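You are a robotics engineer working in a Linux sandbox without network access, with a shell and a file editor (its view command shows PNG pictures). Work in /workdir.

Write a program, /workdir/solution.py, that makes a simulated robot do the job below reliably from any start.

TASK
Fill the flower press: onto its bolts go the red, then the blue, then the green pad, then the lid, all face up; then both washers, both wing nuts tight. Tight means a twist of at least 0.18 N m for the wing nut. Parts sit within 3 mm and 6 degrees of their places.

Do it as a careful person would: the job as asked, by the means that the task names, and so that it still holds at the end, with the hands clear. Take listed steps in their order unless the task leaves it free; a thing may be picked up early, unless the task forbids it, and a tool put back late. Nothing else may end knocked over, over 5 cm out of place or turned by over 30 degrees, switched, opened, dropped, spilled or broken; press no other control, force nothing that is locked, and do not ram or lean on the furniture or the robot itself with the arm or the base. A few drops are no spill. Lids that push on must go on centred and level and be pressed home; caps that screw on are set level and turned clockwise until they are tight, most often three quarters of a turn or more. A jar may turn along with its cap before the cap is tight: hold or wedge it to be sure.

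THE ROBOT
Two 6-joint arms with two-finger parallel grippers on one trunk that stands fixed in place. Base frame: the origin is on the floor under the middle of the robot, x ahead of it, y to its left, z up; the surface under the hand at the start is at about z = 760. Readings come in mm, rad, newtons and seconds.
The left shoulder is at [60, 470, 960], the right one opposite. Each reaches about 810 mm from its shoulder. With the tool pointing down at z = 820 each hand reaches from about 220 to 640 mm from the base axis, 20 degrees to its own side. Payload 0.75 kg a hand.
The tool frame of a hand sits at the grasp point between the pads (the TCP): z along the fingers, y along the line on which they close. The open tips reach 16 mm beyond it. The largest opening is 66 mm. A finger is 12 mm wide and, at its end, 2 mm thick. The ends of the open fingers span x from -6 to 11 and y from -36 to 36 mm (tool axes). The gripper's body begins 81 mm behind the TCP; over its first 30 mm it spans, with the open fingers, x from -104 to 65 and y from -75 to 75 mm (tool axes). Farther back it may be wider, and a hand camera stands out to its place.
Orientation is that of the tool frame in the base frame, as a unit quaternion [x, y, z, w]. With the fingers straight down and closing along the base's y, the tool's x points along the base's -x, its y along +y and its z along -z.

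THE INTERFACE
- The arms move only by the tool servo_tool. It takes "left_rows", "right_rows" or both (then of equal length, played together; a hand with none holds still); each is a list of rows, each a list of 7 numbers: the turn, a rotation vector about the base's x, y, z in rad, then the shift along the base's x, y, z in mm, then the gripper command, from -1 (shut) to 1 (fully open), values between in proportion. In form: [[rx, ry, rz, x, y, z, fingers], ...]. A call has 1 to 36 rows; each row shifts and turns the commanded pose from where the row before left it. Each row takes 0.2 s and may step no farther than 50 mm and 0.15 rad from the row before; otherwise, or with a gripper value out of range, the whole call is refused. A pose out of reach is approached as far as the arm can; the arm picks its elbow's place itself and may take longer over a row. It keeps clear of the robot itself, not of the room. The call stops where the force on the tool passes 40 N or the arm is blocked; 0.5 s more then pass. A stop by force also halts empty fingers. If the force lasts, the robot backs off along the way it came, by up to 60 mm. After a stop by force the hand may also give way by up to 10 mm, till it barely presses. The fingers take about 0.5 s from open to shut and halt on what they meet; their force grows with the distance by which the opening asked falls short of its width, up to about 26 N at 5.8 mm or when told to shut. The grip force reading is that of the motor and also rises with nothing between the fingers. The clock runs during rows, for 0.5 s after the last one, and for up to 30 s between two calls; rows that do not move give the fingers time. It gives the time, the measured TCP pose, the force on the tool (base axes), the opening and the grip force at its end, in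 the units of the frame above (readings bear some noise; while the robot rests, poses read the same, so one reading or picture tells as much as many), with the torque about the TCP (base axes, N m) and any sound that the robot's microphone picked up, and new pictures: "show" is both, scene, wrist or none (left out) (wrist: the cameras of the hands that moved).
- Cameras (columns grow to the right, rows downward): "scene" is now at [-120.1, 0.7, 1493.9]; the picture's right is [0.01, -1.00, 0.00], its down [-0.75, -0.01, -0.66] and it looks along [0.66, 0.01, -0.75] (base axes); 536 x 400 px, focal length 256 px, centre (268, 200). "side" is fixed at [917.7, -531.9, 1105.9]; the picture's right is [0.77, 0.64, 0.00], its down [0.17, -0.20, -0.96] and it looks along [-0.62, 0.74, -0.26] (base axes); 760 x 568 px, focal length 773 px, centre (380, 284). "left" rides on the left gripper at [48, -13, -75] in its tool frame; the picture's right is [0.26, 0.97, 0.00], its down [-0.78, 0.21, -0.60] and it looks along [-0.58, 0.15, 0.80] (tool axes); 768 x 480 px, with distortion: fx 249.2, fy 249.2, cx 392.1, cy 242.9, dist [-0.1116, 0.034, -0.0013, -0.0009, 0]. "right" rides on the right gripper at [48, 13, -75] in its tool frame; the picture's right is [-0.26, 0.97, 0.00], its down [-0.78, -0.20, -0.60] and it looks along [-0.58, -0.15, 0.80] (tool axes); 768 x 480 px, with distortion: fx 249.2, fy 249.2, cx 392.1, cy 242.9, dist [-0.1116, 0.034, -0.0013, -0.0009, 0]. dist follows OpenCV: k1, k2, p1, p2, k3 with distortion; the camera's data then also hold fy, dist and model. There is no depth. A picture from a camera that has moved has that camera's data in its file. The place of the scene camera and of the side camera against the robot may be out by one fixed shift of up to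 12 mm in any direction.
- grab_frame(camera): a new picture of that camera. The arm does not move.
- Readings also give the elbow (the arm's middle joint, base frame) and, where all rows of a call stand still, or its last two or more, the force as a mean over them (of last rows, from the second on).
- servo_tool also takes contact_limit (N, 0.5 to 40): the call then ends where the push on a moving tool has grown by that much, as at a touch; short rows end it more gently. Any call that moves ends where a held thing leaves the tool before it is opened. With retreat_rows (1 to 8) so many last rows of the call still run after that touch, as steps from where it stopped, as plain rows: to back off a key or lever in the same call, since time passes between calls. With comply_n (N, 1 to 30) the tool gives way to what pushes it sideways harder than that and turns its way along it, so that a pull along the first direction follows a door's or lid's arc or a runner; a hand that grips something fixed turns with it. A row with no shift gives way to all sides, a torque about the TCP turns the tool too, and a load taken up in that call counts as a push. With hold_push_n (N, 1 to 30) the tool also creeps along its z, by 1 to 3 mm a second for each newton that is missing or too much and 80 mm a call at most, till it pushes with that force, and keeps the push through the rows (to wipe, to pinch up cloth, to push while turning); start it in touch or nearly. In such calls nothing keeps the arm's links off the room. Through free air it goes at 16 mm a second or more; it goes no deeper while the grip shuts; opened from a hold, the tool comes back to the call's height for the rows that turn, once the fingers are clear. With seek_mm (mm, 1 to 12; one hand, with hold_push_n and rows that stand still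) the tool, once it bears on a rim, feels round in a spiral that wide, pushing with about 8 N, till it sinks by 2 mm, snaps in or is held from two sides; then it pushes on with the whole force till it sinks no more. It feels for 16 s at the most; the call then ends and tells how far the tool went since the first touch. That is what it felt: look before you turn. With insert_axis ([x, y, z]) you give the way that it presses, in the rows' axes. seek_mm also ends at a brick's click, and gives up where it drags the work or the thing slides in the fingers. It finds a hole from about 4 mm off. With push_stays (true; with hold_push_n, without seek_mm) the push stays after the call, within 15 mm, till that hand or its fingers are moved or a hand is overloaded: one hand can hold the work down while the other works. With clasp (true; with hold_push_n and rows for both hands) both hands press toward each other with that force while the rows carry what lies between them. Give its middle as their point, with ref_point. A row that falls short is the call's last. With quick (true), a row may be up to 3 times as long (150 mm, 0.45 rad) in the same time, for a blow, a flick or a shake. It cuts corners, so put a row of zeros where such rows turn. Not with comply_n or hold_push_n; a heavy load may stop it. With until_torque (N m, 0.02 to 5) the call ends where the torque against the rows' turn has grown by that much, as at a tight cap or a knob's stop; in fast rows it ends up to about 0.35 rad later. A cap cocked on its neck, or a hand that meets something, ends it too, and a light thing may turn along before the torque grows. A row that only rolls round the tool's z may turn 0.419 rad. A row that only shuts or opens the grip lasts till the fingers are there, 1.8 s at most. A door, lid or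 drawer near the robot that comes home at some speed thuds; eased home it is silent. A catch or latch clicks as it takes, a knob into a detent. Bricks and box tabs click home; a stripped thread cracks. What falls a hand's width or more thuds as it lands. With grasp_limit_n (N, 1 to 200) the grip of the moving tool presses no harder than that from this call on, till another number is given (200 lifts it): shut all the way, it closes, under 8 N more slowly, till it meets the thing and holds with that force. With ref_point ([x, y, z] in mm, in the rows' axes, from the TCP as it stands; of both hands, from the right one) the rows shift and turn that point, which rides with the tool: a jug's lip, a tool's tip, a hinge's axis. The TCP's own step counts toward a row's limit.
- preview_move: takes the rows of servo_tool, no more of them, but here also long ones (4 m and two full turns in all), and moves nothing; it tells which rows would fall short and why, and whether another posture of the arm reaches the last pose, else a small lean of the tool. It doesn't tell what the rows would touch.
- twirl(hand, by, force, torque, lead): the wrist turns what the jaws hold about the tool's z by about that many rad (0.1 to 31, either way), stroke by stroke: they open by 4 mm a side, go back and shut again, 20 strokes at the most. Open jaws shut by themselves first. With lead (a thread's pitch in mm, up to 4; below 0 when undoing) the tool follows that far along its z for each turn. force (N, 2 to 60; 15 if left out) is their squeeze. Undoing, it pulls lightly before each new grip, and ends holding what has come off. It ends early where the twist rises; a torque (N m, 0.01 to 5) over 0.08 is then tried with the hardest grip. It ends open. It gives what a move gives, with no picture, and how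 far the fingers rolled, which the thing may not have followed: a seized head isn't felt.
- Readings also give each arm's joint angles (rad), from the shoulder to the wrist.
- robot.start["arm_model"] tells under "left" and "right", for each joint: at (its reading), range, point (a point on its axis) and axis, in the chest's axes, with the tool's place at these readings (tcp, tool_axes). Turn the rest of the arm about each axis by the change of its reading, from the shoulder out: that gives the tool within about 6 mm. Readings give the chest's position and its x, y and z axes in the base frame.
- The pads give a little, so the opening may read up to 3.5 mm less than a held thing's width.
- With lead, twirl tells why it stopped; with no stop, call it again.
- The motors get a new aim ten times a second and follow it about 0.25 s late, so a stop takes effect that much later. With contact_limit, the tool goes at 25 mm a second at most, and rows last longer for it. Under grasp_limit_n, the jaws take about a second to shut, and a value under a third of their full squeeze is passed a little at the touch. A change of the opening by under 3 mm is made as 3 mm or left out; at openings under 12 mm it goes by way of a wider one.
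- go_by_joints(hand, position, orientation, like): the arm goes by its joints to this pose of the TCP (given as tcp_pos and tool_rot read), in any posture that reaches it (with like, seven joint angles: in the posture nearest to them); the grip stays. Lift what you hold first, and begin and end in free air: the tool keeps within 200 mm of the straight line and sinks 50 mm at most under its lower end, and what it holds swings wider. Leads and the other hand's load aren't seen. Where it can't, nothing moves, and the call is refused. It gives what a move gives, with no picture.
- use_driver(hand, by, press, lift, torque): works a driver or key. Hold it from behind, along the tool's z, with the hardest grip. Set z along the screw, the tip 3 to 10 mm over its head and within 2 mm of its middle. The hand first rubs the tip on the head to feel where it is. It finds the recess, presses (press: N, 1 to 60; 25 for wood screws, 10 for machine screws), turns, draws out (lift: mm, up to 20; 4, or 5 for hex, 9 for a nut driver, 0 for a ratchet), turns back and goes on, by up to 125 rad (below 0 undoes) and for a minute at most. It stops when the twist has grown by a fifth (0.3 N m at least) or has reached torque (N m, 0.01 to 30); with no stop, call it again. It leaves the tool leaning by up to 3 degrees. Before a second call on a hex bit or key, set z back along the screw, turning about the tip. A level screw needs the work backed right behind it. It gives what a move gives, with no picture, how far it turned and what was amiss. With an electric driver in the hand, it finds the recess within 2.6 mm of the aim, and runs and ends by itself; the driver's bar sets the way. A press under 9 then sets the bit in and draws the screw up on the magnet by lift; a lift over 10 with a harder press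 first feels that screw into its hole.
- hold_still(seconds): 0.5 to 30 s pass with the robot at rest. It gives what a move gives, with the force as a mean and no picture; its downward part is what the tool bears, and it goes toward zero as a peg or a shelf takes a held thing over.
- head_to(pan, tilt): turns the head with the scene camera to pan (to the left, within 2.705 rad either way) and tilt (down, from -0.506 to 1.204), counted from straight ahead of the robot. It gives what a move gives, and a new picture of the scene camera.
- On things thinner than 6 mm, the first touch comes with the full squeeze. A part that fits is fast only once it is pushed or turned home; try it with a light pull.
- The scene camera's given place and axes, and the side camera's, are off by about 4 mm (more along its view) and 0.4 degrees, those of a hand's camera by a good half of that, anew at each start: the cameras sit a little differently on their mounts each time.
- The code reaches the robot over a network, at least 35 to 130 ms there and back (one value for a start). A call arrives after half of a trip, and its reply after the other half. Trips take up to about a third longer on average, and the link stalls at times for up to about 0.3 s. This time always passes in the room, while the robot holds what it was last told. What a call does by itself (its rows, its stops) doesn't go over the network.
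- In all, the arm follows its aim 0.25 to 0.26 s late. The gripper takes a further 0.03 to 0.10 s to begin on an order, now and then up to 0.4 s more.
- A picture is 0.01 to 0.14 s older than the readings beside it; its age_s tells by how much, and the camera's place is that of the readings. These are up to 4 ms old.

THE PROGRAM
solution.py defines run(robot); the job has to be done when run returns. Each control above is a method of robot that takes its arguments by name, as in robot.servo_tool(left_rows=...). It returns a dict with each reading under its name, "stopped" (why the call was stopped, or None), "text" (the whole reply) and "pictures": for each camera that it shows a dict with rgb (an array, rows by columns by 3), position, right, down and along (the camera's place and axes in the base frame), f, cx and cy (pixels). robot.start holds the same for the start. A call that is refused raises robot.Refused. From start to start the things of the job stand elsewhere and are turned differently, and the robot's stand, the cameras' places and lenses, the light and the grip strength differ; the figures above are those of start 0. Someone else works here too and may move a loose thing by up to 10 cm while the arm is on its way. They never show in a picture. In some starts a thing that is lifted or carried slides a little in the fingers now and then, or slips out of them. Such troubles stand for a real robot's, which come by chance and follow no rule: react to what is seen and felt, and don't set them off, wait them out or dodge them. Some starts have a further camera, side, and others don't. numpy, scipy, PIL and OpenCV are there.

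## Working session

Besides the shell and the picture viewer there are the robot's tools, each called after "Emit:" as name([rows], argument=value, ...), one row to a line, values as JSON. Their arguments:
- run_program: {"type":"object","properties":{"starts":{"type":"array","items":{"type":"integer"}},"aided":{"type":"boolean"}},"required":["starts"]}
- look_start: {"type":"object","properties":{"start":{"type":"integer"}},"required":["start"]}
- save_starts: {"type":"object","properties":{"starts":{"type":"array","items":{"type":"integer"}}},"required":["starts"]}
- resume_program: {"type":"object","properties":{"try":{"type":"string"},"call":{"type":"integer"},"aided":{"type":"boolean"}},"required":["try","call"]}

Start 0 reads:
clock: 0.0
left_tcp_pos: [325.9, 140.4, 1044.7]
left_tool_rot: [0.0, 1.0, 0.004, -0.003]
left_force: [0.0, -1.0, 0.6]
left_wrist_torque: [0.01, 0.0, -0.04]
left_opening: 66.1
left_gripper_force: 0.1
left_joint angles: [0.892, 0.227, 0.0, 1.325, 0.0, 1.6, 0.892]
left_elbow: [139.0, 372.1, 1238.8]
right_tcp_pos: [327.9, -134.8, 1034.4]
right_tool_rot: [0.0, 1.0, -0.005, -0.003]
right_force: [-0.8, -0.7, 0.2]
right_wrist_torque: [0.01, 0.0, -0.01]
right_opening: 66.1
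right_gripper_force: 0.0
right_joint angles: [0.897, 0.248, 0.0, 1.33, 0.0, 1.576, 0.895]
right_elbow: [142.1, -367.2, 1236.1]
chest position: [-0.1, 0.1, 959.8]
chest axes: [[1.0, 0.0, 0.0], [0.0, 1.0, 0.0], [0.0, 0.0, 1.0]]
head pan, tilt: [0.009, 0.85]
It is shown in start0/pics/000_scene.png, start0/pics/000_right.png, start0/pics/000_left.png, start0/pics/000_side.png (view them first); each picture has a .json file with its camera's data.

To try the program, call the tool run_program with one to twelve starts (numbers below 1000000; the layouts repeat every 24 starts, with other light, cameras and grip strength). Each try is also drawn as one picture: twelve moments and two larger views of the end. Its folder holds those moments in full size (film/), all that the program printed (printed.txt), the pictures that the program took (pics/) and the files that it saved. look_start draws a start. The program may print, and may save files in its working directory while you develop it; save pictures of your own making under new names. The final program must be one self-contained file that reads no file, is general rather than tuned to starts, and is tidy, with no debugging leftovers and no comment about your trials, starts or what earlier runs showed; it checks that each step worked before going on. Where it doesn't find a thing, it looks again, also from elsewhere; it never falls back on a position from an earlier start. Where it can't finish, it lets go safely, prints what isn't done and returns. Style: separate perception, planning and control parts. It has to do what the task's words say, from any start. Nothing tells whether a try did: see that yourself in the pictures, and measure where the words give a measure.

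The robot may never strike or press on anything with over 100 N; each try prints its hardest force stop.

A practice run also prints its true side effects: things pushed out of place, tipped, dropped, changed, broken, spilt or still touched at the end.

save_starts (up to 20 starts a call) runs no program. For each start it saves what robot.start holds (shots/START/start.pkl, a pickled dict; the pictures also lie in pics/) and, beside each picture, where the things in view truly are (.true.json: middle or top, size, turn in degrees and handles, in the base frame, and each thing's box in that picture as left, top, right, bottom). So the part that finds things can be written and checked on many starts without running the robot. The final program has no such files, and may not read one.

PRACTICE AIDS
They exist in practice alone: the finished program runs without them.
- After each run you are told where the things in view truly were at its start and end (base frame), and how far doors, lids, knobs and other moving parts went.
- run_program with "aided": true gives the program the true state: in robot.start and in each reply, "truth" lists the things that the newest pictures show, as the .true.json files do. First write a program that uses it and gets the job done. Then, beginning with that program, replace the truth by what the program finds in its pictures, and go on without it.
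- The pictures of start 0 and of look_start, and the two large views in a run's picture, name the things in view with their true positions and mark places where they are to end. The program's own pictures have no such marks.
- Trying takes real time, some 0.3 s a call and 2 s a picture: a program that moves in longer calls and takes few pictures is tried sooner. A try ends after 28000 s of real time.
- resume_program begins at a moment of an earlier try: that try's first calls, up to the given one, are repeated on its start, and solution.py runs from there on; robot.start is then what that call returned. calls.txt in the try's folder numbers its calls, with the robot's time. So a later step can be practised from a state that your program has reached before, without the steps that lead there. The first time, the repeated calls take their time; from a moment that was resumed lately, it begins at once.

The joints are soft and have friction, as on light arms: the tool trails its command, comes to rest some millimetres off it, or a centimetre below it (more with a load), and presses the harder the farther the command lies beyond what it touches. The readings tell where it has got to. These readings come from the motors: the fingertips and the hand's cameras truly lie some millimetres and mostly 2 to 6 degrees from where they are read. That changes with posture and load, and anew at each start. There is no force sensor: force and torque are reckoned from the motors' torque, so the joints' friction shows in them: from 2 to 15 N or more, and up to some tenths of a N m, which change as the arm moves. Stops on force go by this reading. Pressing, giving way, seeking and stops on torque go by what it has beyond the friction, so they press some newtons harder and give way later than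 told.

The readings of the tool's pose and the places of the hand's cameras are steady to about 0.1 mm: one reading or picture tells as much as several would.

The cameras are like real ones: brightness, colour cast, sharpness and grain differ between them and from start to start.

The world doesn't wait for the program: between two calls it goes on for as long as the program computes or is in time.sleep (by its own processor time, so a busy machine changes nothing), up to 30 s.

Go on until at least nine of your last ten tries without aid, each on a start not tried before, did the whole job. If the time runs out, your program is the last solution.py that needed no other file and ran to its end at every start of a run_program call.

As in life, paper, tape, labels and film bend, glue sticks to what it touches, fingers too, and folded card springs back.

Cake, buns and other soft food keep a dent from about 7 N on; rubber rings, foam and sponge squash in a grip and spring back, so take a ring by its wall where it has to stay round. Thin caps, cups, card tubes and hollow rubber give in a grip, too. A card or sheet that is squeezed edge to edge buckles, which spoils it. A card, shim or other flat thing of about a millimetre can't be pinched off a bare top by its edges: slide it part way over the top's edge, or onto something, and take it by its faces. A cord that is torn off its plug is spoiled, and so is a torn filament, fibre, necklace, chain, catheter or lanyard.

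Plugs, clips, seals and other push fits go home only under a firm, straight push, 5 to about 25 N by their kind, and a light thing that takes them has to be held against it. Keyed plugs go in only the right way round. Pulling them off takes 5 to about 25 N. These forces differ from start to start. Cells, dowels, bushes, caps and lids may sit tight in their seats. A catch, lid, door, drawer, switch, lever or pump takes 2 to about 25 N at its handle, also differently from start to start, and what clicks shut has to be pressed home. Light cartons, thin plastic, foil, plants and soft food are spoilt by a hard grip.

```bash
cd /workdir; ls -laR . | head -50; for f in start0/pics/*.json; do echo $f; cat $f; echo; done; nproc; free -g; python3 -V; pip list 2>/dev/null
```

```text
.:
total 16
drwxr-xr-x  4 agent agent 4096 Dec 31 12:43 .
drwxr-xr-x 22 root  root  4096 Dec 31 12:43 ..
drwxr-xr-x  2 agent agent 4096 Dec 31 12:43 pics
drwxr-xr-x  3 agent agent 4096 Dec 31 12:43 start0

./pics:
total 8
drwxr-xr-x 2 agent agent 4096 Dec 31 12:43 .
drwxr-xr-x 4 agent agent 4096 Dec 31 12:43 ..

./start0:
total 12
drwxr-xr-x 3 agent agent 4096 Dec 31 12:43 .
drwxr-xr-x 4 agent agent 4096 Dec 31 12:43 ..
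drwxr-xr-x 2 agent agent 4096 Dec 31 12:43 pics

./start0/pics:
total 1836
drwxr-xr-x 2 agent agent   4096 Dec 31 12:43 .
drwxr-xr-x 3 agent agent   4096 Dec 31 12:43 ..
-rw-r--r-- 1 agent agent    271 Jan  1  1970 000_left.json
-rw-r--r-- 1 agent agent 491681 Jan  1  1970 000_left.png
-rw-r--r-- 1 agent agent    278 Jan  1  1970 000_right.json
-rw-r--r-- 1 agent agent 466518 Jan  1  1970 000_right.png
-rw-r--r-- 1 agent agent    190 Jan  1  1970 000_scene.json
-rw-r--r-- 1 agent agent 313793 Jan  1  1970 000_scene.png
-rw-r--r-- 1 agent agent    195 Jan  1  1970 000_side.json
-rw-r--r-- 1 agent agent 577470 Jan  1  1970 000_side.png
start0/pics/000_left.json
{"position": [279.3, 127.1, 1121.0], "right": [-0.2549, 0.967, 0.0086], "down": [0.7786, 0.2, 0.5948], "along": [0.5734, 0.1583, -0.8039], "f": 249.2, "cx": 392.1, "cy": 242.9, "fy": 249.2, "dist": [-0.1116, 0.034, -0.0013, -0.0009, 0], "model": "radial", "age_s": 0.043}
start0/pics/000_right.json
{"position": [280.8, -120.6, 1110.5], "right": [0.2563, 0.9665, -0.0112], "down": [0.7788, -0.1995, 0.5947], "along": [0.5726, -0.1612, -0.8038], "f": 249.2, "cx": 392.1, "cy": 242.9, "fy": 249.2, "dist": [-0.1116, 0.034, -0.0013, -0.0009, 0], "model": "radial", "age_s": 0.025}
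start0/pics/000_scene.json
{"position": [-120.1, 0.7, 1493.9], "right": [0.008, -1.0, 0.0], "down": [-0.7514, -0.006, -0.6598], "along": [0.6598, 0.0053, -0.7514], "f": 256.5, "cx": 268.0, "cy": 200.0, "age_s": 0.034}
start0/pics/000_side.json
{"position": [917.7, -531.9, 1105.9], "right": [0.7663, 0.6425, 0.0], "down": [0.1694, -0.202, -0.9646], "along": [-0.6198, 0.7392, -0.2636], "f": 772.8, "cx": 380.0, "cy": 284.0, "age_s": 0.094}
2
               total        used        free      shared  buff/cache   available
Mem:               3           0           3           0           0           3
Swap:              0           0           0
Python 3.13.15
```

View /workdir/start0/pics/000_scene.png

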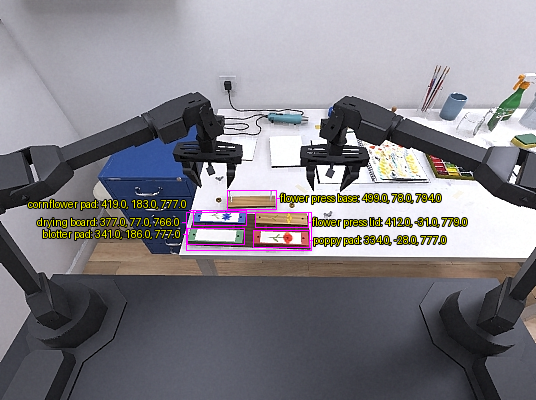

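View /workdir/start0/pics/000_right.png

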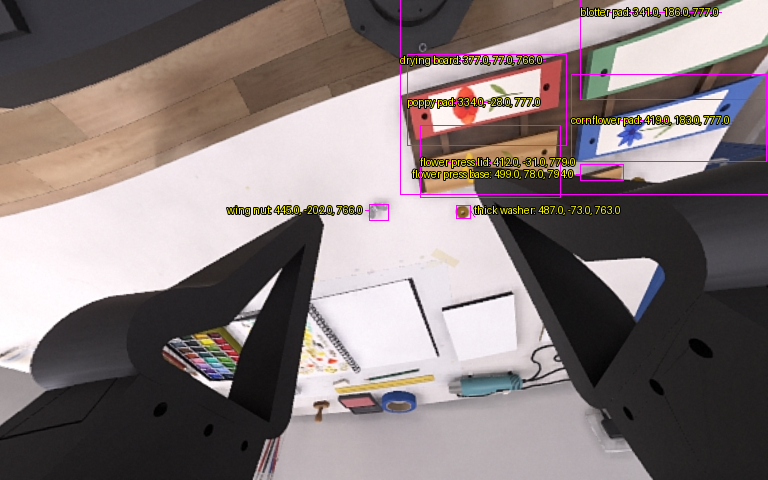

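View /workdir/start0/pics/000_left.png

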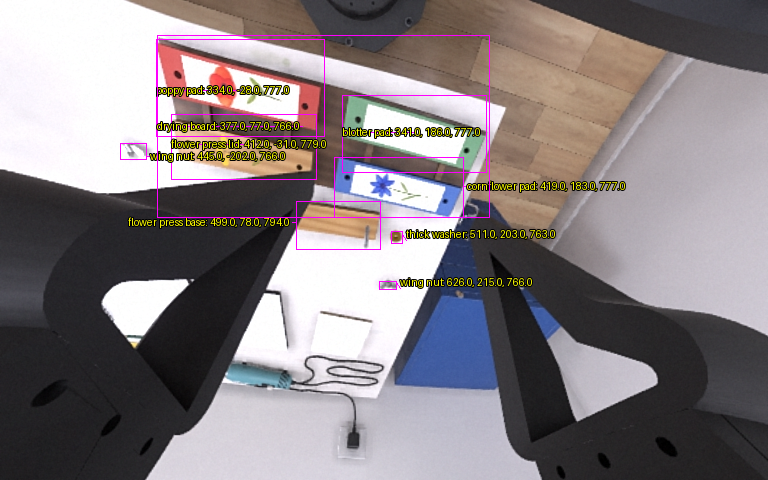

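View /workdir/start0/pics/000_side.png

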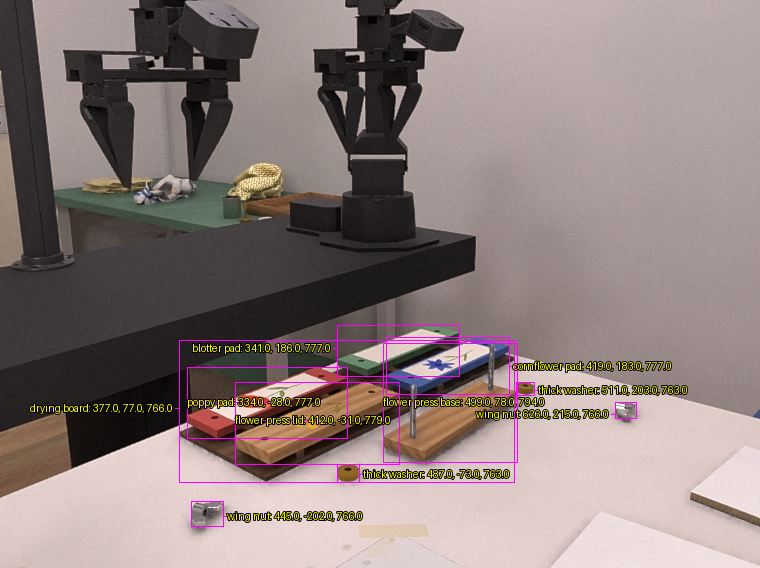

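Emit:
save_starts(starts=[0,1,2,3,4,5,6,7,8,9,10,11,12,13,14,15,16,17,18,19])

```text
shots/0: start.pkl, pics/000_scene.true.json, pics/000_right.true.json, pics/000_left.true.json, pics/000_side.true.json
shots/1: start.pkl, pics/000_scene.true.json, pics/000_right.true.json, pics/000_left.true.json, pics/000_side.true.json
shots/2: start.pkl, pics/000_scene.true.json, pics/000_right.true.json, pics/000_left.true.json, pics/000_side.true.json
shots/3: start.pkl, pics/000_scene.true.json, pics/000_right.true.json, pics/000_left.true.json, pics/000_side.true.json
shots/4: start.pkl, pics/000_scene.true.json, pics/000_right.true.json, pics/000_left.true.json, pics/000_side.true.json
shots/5: start.pkl, pics/000_scene.true.json, pics/000_right.true.json, pics/000_left.true.json, pics/000_side.true.json
shots/6: start.pkl, pics/000_scene.true.json, pics/000_right.true.json, pics/000_left.true.json, pics/000_side.true.json
shots/7: start.pkl, pics/000_scene.true.json, pics/000_right.true.json, pics/000_left.true.json, pics/000_side.true.json
shots/8: start.pkl, pics/000_scene.true.json, pics/000_right.true.json, pics/000_left.true.json, pics/000_side.true.json
shots/9: start.pkl, pics/000_scene.true.json, pics/000_right.true.json, pics/000_left.true.json, pics/000_side.true.json
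shots/10: start.pkl, pics/000_scene.true.json, pics/000_right.true.json, pics/000_left.true.json, pics/000_side.true.json
shots/11: start.pkl, pics/000_scene.true.json, pics/000_right.true.json, pics/000_left.true.json, pics/000_side.true.json
shots/12: start.pkl, pics/000_scene.true.json, pics/000_right.true.json, pics/000_left.true.json, pics/000_side.true.json
shots/13: start.pkl, pics/000_scene.true.json, pics/000_right.true.json, pics/000_left.true.json, pics/000_side.true.json
shots/14: start.pkl, pics/000_scene.true.json, pics/000_right.true.json, pics/000_left.true.json, pics/000_side.true.json
shots/15: start.pkl, pics/000_scene.true.json, pics/000_right.true.json, pics/000_left.true.json, pics/000_side.true.json
shots/16: start.pkl, pics/000_scene.true.json, pics/000_right.true.json, pics/000_left.true.json, pics/000_side.true.json
shots/17: start.pkl, pics/000_scene.true.json, pics/000_right.true.json, pics/000_left.true.json, pics/000_side.true.json
shots/18: start.pkl, pics/000_scene.true.json, pics/000_right.true.json, pics/000_left.true.json, pics/000_side.true.json
shots/19: start.pkl, pics/000_scene.true.json, pics/000_right.true.json, pics/000_left.true.json, pics/000_side.true.json
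```

```bash
cd /workdir; ls; ls -R shots/0; for f in shots/0/pics/*.true.json; do echo $f; cat $f; echo; done; python3 -c "
import numpy, scipy, cv2, PIL
print(numpy.__version__, scipy.__version__, cv2.__version__, PIL.__version__)
"; python3 -c "import matplotlib"; python3 -c "import torch"; python3 -c "import mujoco"; which gcc
```

```text
pics
shots
start0
shots/0:
pics
start.pkl

shots/0/pics:
000_left.json
000_left.png
000_left.true.json
000_right.json
000_right.png
000_right.true.json
000_scene.json
000_scene.png
000_scene.true.json
000_side.json
000_side.png
000_side.true.json
shots/0/pics/000_left.true.json
{"time_s": 0.0, "things": [{"name": "flower press base", "centre": [499.0, 78.0, 794.0], "size": [180.0, 50.0, 69.0], "yaw": -88.0, "tilt": 0, "foot_top_z": [760.0, 829.0], "box": [296, 201, 380, 249]}, {"name": "poppy pad", "centre": [334.0, -28.0, 777.0], "size": [180.0, 50.0, 9.0], "yaw": -92.0, "tilt": 0, "foot_top_z": [773.0, 782.0], "box": [156, 39, 324, 136]}, {"name": "cornflower pad", "centre": [419.0, 183.0, 777.0], "size": [180.0, 50.0, 9.0], "yaw": -92.0, "tilt": 0, "foot_top_z": [773.0, 782.0], "box": [334, 157, 463, 217]}, {"name": "blotter pad", "centre": [341.0, 186.0, 777.0], "size": [180.0, 50.0, 9.0], "yaw": -92.0, "tilt": 0, "foot_top_z": [773.0, 782.0], "box": [342, 95, 486, 172]}, {"name": "flower press lid", "centre": [412.0, -31.0, 779.0], "size": [180.0, 50.0, 12.0], "yaw": -92.0, "tilt": 0, "foot_top_z": [773.0, 785.0], "box": [171, 114, 316, 179]}, {"name": "thick washer", "centre": [511.0, 203.0, 763.0], "size": [20.0, 20.0, 7.0], "yaw": 162.0, "tilt": 0, "foot_top_z": [760.0, 767.0], "box": [391, 231, 402, 243]}, {"name": "thick washer", "centre": [487.0, -73.0, 763.0], "size": [20.0, 20.0, 7.0], "yaw": 23.0, "tilt": 0, "foot_top_z":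 [760.0, 767.0]}, {"name": "wing nut", "centre": [626.0, 215.0, 766.0], "size": [34.0, 13.0, 18.0], "yaw": 102.0, "tilt": 90, "foot_top_z": [760.0, 773.0], "box": [379, 281, 396, 289]}, {"name": "wing nut", "centre": [445.0, -202.0, 766.0], "size": [34.0, 13.0, 18.0], "yaw": 110.0, "tilt": 90, "foot_top_z": [760.0, 773.0], "box": [120, 143, 146, 159]}, {"name": "drying board", "centre": [377.0, 77.0, 766.0], "size": [410.0, 136.0, 13.0], "yaw": -92.0, "tilt": 0, "foot_top_z": [760.0, 773.0], "box": [157, 35, 489, 217]}]}
shots/0/pics/000_right.true.json
{"time_s": 0.0, "things": [{"name": "flower press base", "centre": [499.0, 78.0, 794.0], "size": [180.0, 50.0, 69.0], "yaw": -88.0, "tilt": 0, "foot_top_z": [760.0, 829.0], "box": [580, 164, 623, 180]}, {"name": "poppy pad", "centre": [334.0, -28.0, 777.0], "size": [180.0, 50.0, 9.0], "yaw": -92.0, "tilt": 0, "foot_top_z": [773.0, 782.0], "box": [407, 54, 566, 145]}, {"name": "cornflower pad", "centre": [419.0, 183.0, 777.0], "size": [180.0, 50.0, 9.0], "yaw": -92.0, "tilt": 0, "foot_top_z": [773.0, 782.0], "box": [571, 74, 766, 161]}, {"name": "blotter pad", "centre": [341.0, 186.0, 777.0], "size": [180.0, 50.0, 9.0], "yaw": -92.0, "tilt": 0, "foot_top_z": [773.0, 782.0], "box": [580, -79, 903, 99]}, {"name": "flower press lid", "centre": [412.0, -31.0, 779.0], "size": [180.0, 50.0, 12.0], "yaw": -92.0, "tilt": 0, "foot_top_z": [773.0, 785.0], "box": [420, 125, 560, 197]}, {"name": "thick washer", "centre": [511.0, 203.0, 763.0], "size": [20.0, 20.0, 7.0], "yaw": 162.0, "tilt": 0, "foot_top_z": [760.0, 767.0]}, {"name": "thick washer", "centre": [487.0, -73.0, 763.0], "size": [20.0, 20.0, 7.0], "yaw": 23.0, "tilt": 0, "foot_top_z": [760.0, 767.0], "box": [456, 205, 470, 218]}, {"name": "wing nut", "centre": [626.0, 215.0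, 766.0], "size": [34.0, 13.0, 18.0], "yaw": 102.0, "tilt": 90, "foot_top_z": [760.0, 773.0]}, {"name": "wing nut", "centre": [445.0, -202.0, 766.0], "size": [34.0, 13.0, 18.0], "yaw": 110.0, "tilt": 90, "foot_top_z": [760.0, 773.0], "box": [369, 204, 388, 220]}, {"name": "drying board", "centre": [377.0, 77.0, 766.0], "size": [410.0, 136.0, 13.0], "yaw": -92.0, "tilt": 0, "foot_top_z": [760.0, 773.0], "box": [400, -76, 879, 194]}]}
shots/0/pics/000_scene.true.json
{"time_s": 0.0, "things": [{"name": "flower press base", "centre": [499.0, 78.0, 794.0], "size": [180.0, 50.0, 69.0], "yaw": -88.0, "tilt": 0, "foot_top_z": [760.0, 829.0], "box": [227, 190, 276, 209]}, {"name": "poppy pad", "centre": [334.0, -28.0, 777.0], "size": [180.0, 50.0, 9.0], "yaw": -92.0, "tilt": 0, "foot_top_z": [773.0, 782.0], "box": [253, 230, 309, 247]}, {"name": "cornflower pad", "centre": [419.0, 183.0, 777.0], "size": [180.0, 50.0, 9.0], "yaw": -92.0, "tilt": 0, "foot_top_z": [773.0, 782.0], "box": [193, 210, 246, 225]}, {"name": "blotter pad", "centre": [341.0, 186.0, 777.0], "size": [180.0, 50.0, 9.0], "yaw": -92.0, "tilt": 0, "foot_top_z": [773.0, 782.0], "box": [187, 228, 244, 244]}, {"name": "flower press lid", "centre": [412.0, -31.0, 779.0], "size": [180.0, 50.0, 12.0], "yaw": -92.0, "tilt": 0, "foot_top_z": [773.0, 785.0], "box": [255, 212, 308, 227]}, {"name": "thick washer", "centre": [511.0, 203.0, 763.0], "size": [20.0, 20.0, 7.0], "yaw": 162.0, "tilt": 0, "foot_top_z": [760.0, 767.0]}, {"name": "thick washer", "centre": [487.0, -73.0, 763.0], "size": [20.0, 20.0, 7.0], "yaw": 23.0, "tilt": 0, "foot_top_z": [760.0, 767.0]}, {"name": "wing nut", "centre": [626.0, 215.0, 766.0], "size": [34.0, 13.0, 18.0], "yaw": 102.0, "tilt": 90, "foot_top_z": [760.0, 773.0]}, {"name": "wing nut",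 "centre": [445.0, -202.0, 766.0], "size": [34.0, 13.0, 18.0], "yaw": 110.0, "tilt": 90, "foot_top_z": [760.0, 773.0]}, {"name": "drying board", "centre": [377.0, 77.0, 766.0], "size": [410.0, 136.0, 13.0], "yaw": -92.0, "tilt": 0, "foot_top_z": [760.0, 773.0], "box": [186, 212, 311, 250]}]}
shots/0/pics/000_side.true.json
{"time_s": 0.0, "things": [{"name": "flower press base", "centre": [499.0, 78.0, 794.0], "size": [180.0, 50.0, 69.0], "yaw": -88.0, "tilt": 0, "foot_top_z": [760.0, 829.0], "box": [383, 343, 517, 462]}, {"name": "poppy pad", "centre": [334.0, -28.0, 777.0], "size": [180.0, 50.0, 9.0], "yaw": -92.0, "tilt": 0, "foot_top_z": [773.0, 782.0], "box": [187, 367, 347, 438]}, {"name": "cornflower pad", "centre": [419.0, 183.0, 777.0], "size": [180.0, 50.0, 9.0], "yaw": -92.0, "tilt": 0, "foot_top_z": [773.0, 782.0], "box": [386, 337, 509, 394]}, {"name": "blotter pad", "centre": [341.0, 186.0, 777.0], "size": [180.0, 50.0, 9.0], "yaw": -92.0, "tilt": 0, "foot_top_z": [773.0, 782.0], "box": [337, 325, 459, 376]}, {"name": "flower press lid", "centre": [412.0, -31.0, 779.0], "size": [180.0, 50.0, 12.0], "yaw": -92.0, "tilt": 0, "foot_top_z": [773.0, 785.0], "box": [235, 382, 399, 464]}, {"name": "thick washer", "centre": [511.0, 203.0, 763.0], "size": [20.0, 20.0, 7.0], "yaw": 162.0, "tilt": 0, "foot_top_z": [760.0, 767.0], "box": [516, 382, 534, 395]}, {"name": "thick washer", "centre": [487.0, -73.0, 763.0], "size": [20.0, 20.0, 7.0], "yaw": 23.0, "tilt": 0, "foot_top_z": [760.0, 767.0], "box": [337, 464, 359, 482]}, {"name": "wing nut", "centre": [626.0, 215.0, 766.0], "size": [34.0, 13.0, 18.0], "yaw": 102.0, "tilt": 90, "foot_top_z": [760.0, 773.0], "box": [615, 402, 636, 418]}, {"name": "wing nut", "centre": [445.0, -202.0, 766.0], "size": [34.0, 13.0, 18.0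], "yaw": 110.0, "tilt": 90, "foot_top_z": [760.0, 773.0], "box": [191, 501, 223, 526]}, {"name": "drying board", "centre": [377.0, 77.0, 766.0], "size": [410.0, 136.0, 13.0], "yaw": -92.0, "tilt": 0, "foot_top_z": [760.0, 773.0], "box": [179, 340, 514, 482]}]}
2.3.5 1.16.1 4.12.0 12.3.0Traceback (most recent call last):
  File "<string>", line 1, in <module>
    import matplotlib
ModuleNotFoundError: No module named 'matplotlib'
Traceback (most recent call last):
  File "<string>", line 1, in <module>
    import torch
ModuleNotFoundError: No module named 'torch'
which: no gcc in (/usr/local/sbin:/usr/local/bin:/usr/sbin:/usr/bin:/sbin:/bin)
```

Emit:
save_starts(starts=[20,21,22,23,24,25,26,27,28,29,30,31])

```text
shots/20: start.pkl, pics/000_scene.true.json, pics/000_right.true.json, pics/000_left.true.json, pics/000_side.true.json
shots/21: start.pkl, pics/000_scene.true.json, pics/000_right.true.json, pics/000_left.true.json, pics/000_side.true.json
shots/22: start.pkl, pics/000_scene.true.json, pics/000_right.true.json, pics/000_left.true.json, pics/000_side.true.json
shots/23: start.pkl, pics/000_scene.true.json, pics/000_right.true.json, pics/000_left.true.json, pics/000_side.true.json
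shots/24: start.pkl, pics/000_scene.true.json, pics/000_right.true.json, pics/000_left.true.json, pics/000_side.true.json
shots/25: start.pkl, pics/000_scene.true.json, pics/000_right.true.json, pics/000_left.true.json, pics/000_side.true.json
shots/26: start.pkl, pics/000_scene.true.json, pics/000_right.true.json, pics/000_left.true.json, pics/000_side.true.json
shots/27: start.pkl, pics/000_scene.true.json, pics/000_right.true.json, pics/000_left.true.json, pics/000_side.true.json
shots/28: start.pkl, pics/000_scene.true.json, pics/000_right.true.json, pics/000_left.true.json, pics/000_side.true.json
shots/29: start.pkl, pics/000_scene.true.json, pics/000_right.true.json, pics/000_left.true.json, pics/000_side.true.json
shots/30: start.pkl, pics/000_scene.true.json, pics/000_right.true.json, pics/000_left.true.json, pics/000_side.true.json
shots/31: start.pkl, pics/000_scene.true.json, pics/000_right.true.json, pics/000_left.true.json, pics/000_side.true.json
```

```bash
cd /workdir; python3 -c "
import json,pickle,glob,os
for s in range(32):
    t=json.load(open(f'shots/{s}/pics/000_scene.true.json'))
    print(s, os.path.exists(f'shots/{s}/pics/000_side.png'))
    for x in t['things']:
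        print('   ',x['name'],x['centre'],x['size'],x['yaw'],x['tilt'],x['foot_top_z'], {k:v for k,v in x.items() if k not in ('name','centre','size','yaw','tilt','foot_top_z','box')} or '')
" | head -290; python3 -c "
import pickle
d=pickle.load(open('/workdir/shots/0/start.pkl','rb'))
for k,v in d.items():
    if k!='pictures': print(k,v)
    else:
        for c,p in v.items(): print(c,{a:(b if a!='rgb' else b.shape) for a,b in p.items()})
"
```

```text
0 True
    flower press base [499.0, 78.0, 794.0] [180.0, 50.0, 69.0] -88.0 0 [760.0, 829.0] 
    poppy pad [334.0, -28.0, 777.0] [180.0, 50.0, 9.0] -92.0 0 [773.0, 782.0] 
    cornflower pad [419.0, 183.0, 777.0] [180.0, 50.0, 9.0] -92.0 0 [773.0, 782.0] 
    blotter pad [341.0, 186.0, 777.0] [180.0, 50.0, 9.0] -92.0 0 [773.0, 782.0] 
    flower press lid [412.0, -31.0, 779.0] [180.0, 50.0, 12.0] -92.0 0 [773.0, 785.0] 
    thick washer [511.0, 203.0, 763.0] [20.0, 20.0, 7.0] 162.0 0 [760.0, 767.0] 
    thick washer [487.0, -73.0, 763.0] [20.0, 20.0, 7.0] 23.0 0 [760.0, 767.0] 
    wing nut [626.0, 215.0, 766.0] [34.0, 13.0, 18.0] 102.0 90 [760.0, 773.0] 
    wing nut [445.0, -202.0, 766.0] [34.0, 13.0, 18.0] 110.0 90 [760.0, 773.0] 
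    drying board [377.0, 77.0, 766.0] [410.0, 136.0, 13.0] -92.0 0 [760.0, 773.0] 
1 True
    flower press base [460.0, 101.0, 794.0] [180.0, 50.0, 69.0] -90.0 0 [760.0, 829.0] 
    poppy pad [293.0, -7.0, 777.0] [180.0, 50.0, 9.0] -93.0 0 [773.0, 782.0] 
    cornflower pad [383.0, 202.0, 777.0] [180.0, 50.0, 9.0] -93.0 0 [773.0, 782.0] 
    blotter pad [305.0, 207.0, 777.0] [180.0, 50.0, 9.0] -93.0 0 [773.0, 782.0] 
    flower press lid [370.0, -90.0, 777.0] [180.0, 50.0, 12.0] -81.0 7 [760.0, 793.0] 
    thick washer [479.0, 252.0, 763.0] [20.0, 20.0, 7.0] -89.0 0 [760.0, 767.0] 
    thick washer [453.0, -56.0, 763.0] [20.0, 20.0, 7.0] -116.0 0 [760.0, 767.0] 
    wing nut [488.0, 269.0, 766.0] [34.0, 13.0, 18.0] 159.0 90 [755.0, 777.0] 
    wing nut [465.0, -110.0, 766.0] [34.0, 13.0, 18.0] -2.0 90 [760.0, 773.0] 
    drying board [338.0, 98.0, 766.0] [410.0, 136.0, 13.0] -93.0 0 [760.0, 773.0] 
2 True
    flower press base [492.0, 62.0, 794.0] [180.0, 50.0, 69.0] -90.0 0 [760.0, 829.0] 
    poppy pad [338.0, -45.0, 777.0] [180.0, 50.0, 9.0] -90.0 0 [773.0, 782.0] 
    cornflower pad [416.0, 169.0, 777.0] [180.0, 50.0, 9.0] -90.0 0 [773.0, 782.0] 
    blotter pad [338.0, 169.0, 777.0] [180.0, 50.0, 9.0] -90.0 0 [773.0, 782.0] 
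    flower press lid [496.0, -210.0, 766.0] [180.0, 50.0, 12.0] -84.0 0 [760.0, 772.0] 
    thick washer [521.0, 202.0, 763.0] [20.0, 20.0, 7.0] -75.0 0 [760.0, 767.0] 
    thick washer [426.0, -203.0, 763.0] [20.0, 20.0, 7.0] 66.0 0 [760.0, 767.0] 
    wing nut [666.0, 52.0, 766.0] [34.0, 13.0, 18.0] -43.0 90 [760.0, 773.0] 
    wing nut [516.0, -56.0, 766.0] [34.0, 13.0, 18.0] -30.0 90 [760.0, 773.0] 
    drying board [377.0, 62.0, 766.0] [410.0, 136.0, 13.0] -90.0 0 [760.0, 773.0] 
3 True
    flower press base [442.0, 112.0, 794.0] [180.0, 50.0, 69.0] -90.0 0 [760.0, 829.0] 
    poppy pad [285.0, 7.0, 777.0] [180.0, 50.0, 9.0] -91.0 0 [773.0, 782.0] 
    cornflower pad [368.0, 219.0, 777.0] [180.0, 50.0, 9.0] -91.0 0 [773.0, 782.0] 
    blotter pad [290.0, 221.0, 777.0] [180.0, 50.0, 9.0] -91.0 0 [773.0, 782.0] 
    flower press lid [440.0, -62.0, 776.0] [180.0, 50.0, 12.0] -180.0 4 [764.0, 788.0] 
    thick washer [432.0, -25.0, 763.0] [20.0, 20.0, 7.0] -101.0 0 [760.0, 767.0] 
    wing nut [520.0, 60.0, 766.0] [34.0, 13.0, 18.0] 85.0 90 [760.0, 773.0] 
    wing nut [444.0, -130.0, 766.0] [34.0, 13.0, 18.0] -64.0 90 [760.0, 773.0] 
    drying board [327.0, 113.0, 766.0] [410.0, 136.0, 13.0] -91.0 0 [760.0, 773.0] 
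4 True
    flower press base [471.0, 91.0, 794.0] [180.0, 50.0, 69.0] -79.0 0 [760.0, 829.0] 
    poppy pad [286.0, -11.0, 777.0] [180.0, 50.0, 9.0] -88.0 0 [773.0, 782.0] 
    cornflower pad [358.0, 205.0, 777.0] [180.0, 50.0, 9.0] -88.0 0 [773.0, 782.0] 
    blotter pad [280.0, 203.0, 777.0] [180.0, 50.0, 9.0] -88.0 0 [773.0, 782.0] 
    flower press lid [364.0, -9.0, 779.0] [180.0, 50.0, 12.0] -88.0 0 [773.0, 785.0] 
    thick washer [445.0, 247.0, 763.0] [20.0, 20.0, 7.0] -139.0 0 [760.0, 767.0] 
    thick washer [452.0, -32.0, 763.0] [20.0, 20.0, 7.0] -74.0 0 [760.0, 767.0] 
    wing nut [559.0, 172.0, 766.0] [34.0, 13.0, 18.0] -142.0 90 [760.0, 773.0] 
    wing nut [462.0, -87.0, 766.0] [34.0, 13.0, 18.0] -73.0 90 [760.0, 773.0] 
    drying board [322.0, 97.0, 766.0] [410.0, 136.0, 13.0] -88.0 0 [760.0, 773.0] 
stopped None
text clock: 0.0
left_tcp_pos: [325.9, 140.4, 1044.7]
left_tool_rot: [0.0, 1.0, 0.004, -0.003]
left_force: [0.0, -1.0, 0.6]
left_wrist_torque: [0.01, 0.0, -0.04]
left_opening: 66.1
left_gripper_force: 0.1
left_joint angles: [0.892, 0.227, 0.0, 1.325, 0.0, 1.6, 0.892]
left_elbow: [139.0, 372.1, 1238.8]
right_tcp_pos: [327.9, -134.8, 1034.4]
right_tool_rot: [0.0, 1.0, -0.005, -0.003]
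right_force: [-0.8, -0.7, 0.2]
right_wrist_torque: [0.01, 0.0, -0.01]
right_opening: 66.1
right_gripper_force: 0.0
right_joint angles: [0.897, 0.248, 0.0, 1.33, 0.0, 1.576, 0.895]
right_elbow: [142.1, -367.2, 1236.1]
chest position: [-0.1, 0.1, 959.8]
chest axes: [[1.0, 0.0, 0.0], [0.0, 1.0, 0.0], [0.0, 0.0, 1.0]]
head pan, tilt: [0.009, 0.85]
clock 0.0
left_tcp_pos [325.9, 140.4, 1044.7]
left_tool_rot [0.0, 1.0, 0.004, -0.003]
left_force [0.0, -1.0, 0.6]
left_wrist_torque [0.01, 0.0, -0.04]
left_opening 66.1
left_gripper_force 0.1
left_joint angles [0.892, 0.227, 0.0, 1.325, 0.0, 1.6, 0.892]
left_elbow [139.0, 372.1, 1238.8]
right_tcp_pos [327.9, -134.8, 1034.4]
right_tool_rot [0.0, 1.0, -0.005, -0.003]
right_force [-0.8, -0.7, 0.2]
right_wrist_torque [0.01, 0.0, -0.01]
right_opening 66.1
right_gripper_force 0.0
right_joint angles [0.897, 0.248, 0.0, 1.33, 0.0, 1.576, 0.895]
right_elbow [142.1, -367.2, 1236.1]
chest position [-0.1, 0.1, 959.8]
chest axes [[1.0, 0.0, 0.0], [0.0, 1.0, 0.0], [0.0, 0.0, 1.0]]
head pan, tilt [0.009, 0.85]
scene {'position': array([-1.2010e+02,  7.0000e-01,  1.4939e+03]), 'right': array([ 0.008, -1.   ,  0.   ]), 'down': array([-0.7514, -0.006 , -0.6598]), 'along': array([ 0.6598,  0.0053, -0.7514]), 'f': 256.5, 'cx': 268.0, 'cy': 200.0, 'age_s': 0.034, 'rgb': (400, 536, 3)}
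right {'position': array([ 280.8, -120.6, 1110.5]), 'right': array([ 0.2563,  0.9665, -0.0112]), 'down': array([ 0.7788, -0.1995,  0.5947]), 'along': array([ 0.5726, -0.1612, -0.8038]), 'f': 249.2, 'cx': 392.1, 'cy': 242.9, 'fy': 249.2, 'dist': array([-0.1116,  0.034 , -0.0013, -0.0009,  0.    ]), 'model': 'radial', 'age_s': 0.025, 'rgb': (480, 768, 3)}
left {'position': array([ 279.3,  127.1, 1121. ]), 'right': array([-0.2549,  0.967 ,  0.0086]), 'down': array([0.7786, 0.2   , 0.5948]), 'along': array([ 0.5734,  0.1583, -0.8039]), 'f': 249.2, 'cx': 392.1, 'cy': 242.9, 'fy': 249.2, 'dist': array([-0.1116,  0.034 , -0.0013, -0.0009,  0.    ]), 'model': 'radial', 'age_s': 0.043, 'rgb': (480, 768, 3)}
side {'position': array([ 917.7, -531.9, 1105.9]), 'right': array([0.7663, 0.6425, 0.    ]), 'down': array([ 0.1694, -0.202 , -0.9646]), 'along': array([-0.6198,  0.7392, -0.2636]), 'f': 772.8, 'cx': 380.0, 'cy': 284.0, 'age_s': 0.094, 'rgb': (568, 760, 3)}
arm_model {'left': {'at': [0.89274, 0.22689, 0.0, 1.3254, -0.0007, 1.59977, 0.89134], 'range': [[-3.05433, 3.05433], [-1.81514, 1.22173], [0.0, 0.0], [0.03491, 3.10669], [-3.05433, 3.05433], [-1.8326, 2.19911], [-3.05433, 3.05433]], 'point': [[60.0, 470.0, -48.0], [60.0, 470.0, 0.0], [60.0, 470.0, 0.0], [138.8, 372.2, 278.9], [264.2, 216.5, 282.6], [326.9, 138.7, 284.4], [326.3, 139.6, 179.7]], 'axis': [[0.0, 0.0, -1.0], [0.7788, 0.6273, 0.0], [0.0, 0.0, 0.0], [0.7788, 0.6273, 0.0], [-0.6272, 0.7786, -0.0184], [0.7787, 0.6273, 0.0007], [0.0061, -0.0087, 0.9999]], 'slides': [False, False, False, False, False, False, False], 'tcp': [325.8, 140.4, 84.7], 'tool_axes': [[-1.0, 0.0005, 0.0053], [0.0006, 1.0, 0.0087], [-0.0053, 0.0087, -0.9999]]}, 'right': {'at': [0.8971, 0.24819, 0.0, 1.32942, -0.00087, 1.57551, 0.89588], 'range':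 [[-3.05433, 3.05433], [-1.81514, 1.22173], [0.0, 0.0], [0.03491, 3.10669], [-3.05433, 3.05433], [-1.8326, 2.19911], [-3.05433, 3.05433]], 'point': [[60.0, -470.0, -48.1], [60.0, -470.0, 0.0], [60.0, -470.0, 0.0], [142.0, -367.3, 276.2], [266.7, -211.0, 274.8], [329.1, -132.8, 274.1], [328.4, -133.8, 169.4]], 'axis': [[0.0, 0.0, 1.0], [-0.7815, 0.6239, 0.0], [0.0, 0.0, 0.0], [-0.7815, 0.6239, 0.0], [0.6238, 0.7815, -0.0068], [-0.7815, 0.6239, -0.0008], [-0.0066, -0.0095, -0.9999]], 'slides': [False, False, False, False, False, False, False], 'tcp': [327.9, -134.8, 74.4], 'tool_axes': [[-1.0, -0.0004, 0.0058], [-0.0004, 1.0, -0.0095], [-0.0058, -0.0095, -0.9999]]}}Traceback (most recent call last):
  File "<string>", line 7, in <module>
    print('   ',x['name'],x['centre'],x['size'],x['yaw'],x['tilt'],x['foot_top_z'], {k:v for k,v in x.items() if k not in ('name','centre','size','yaw','tilt','foot_top_z','box')} or '')
                                      ~^^^^^^^^
KeyError: 'size'
```

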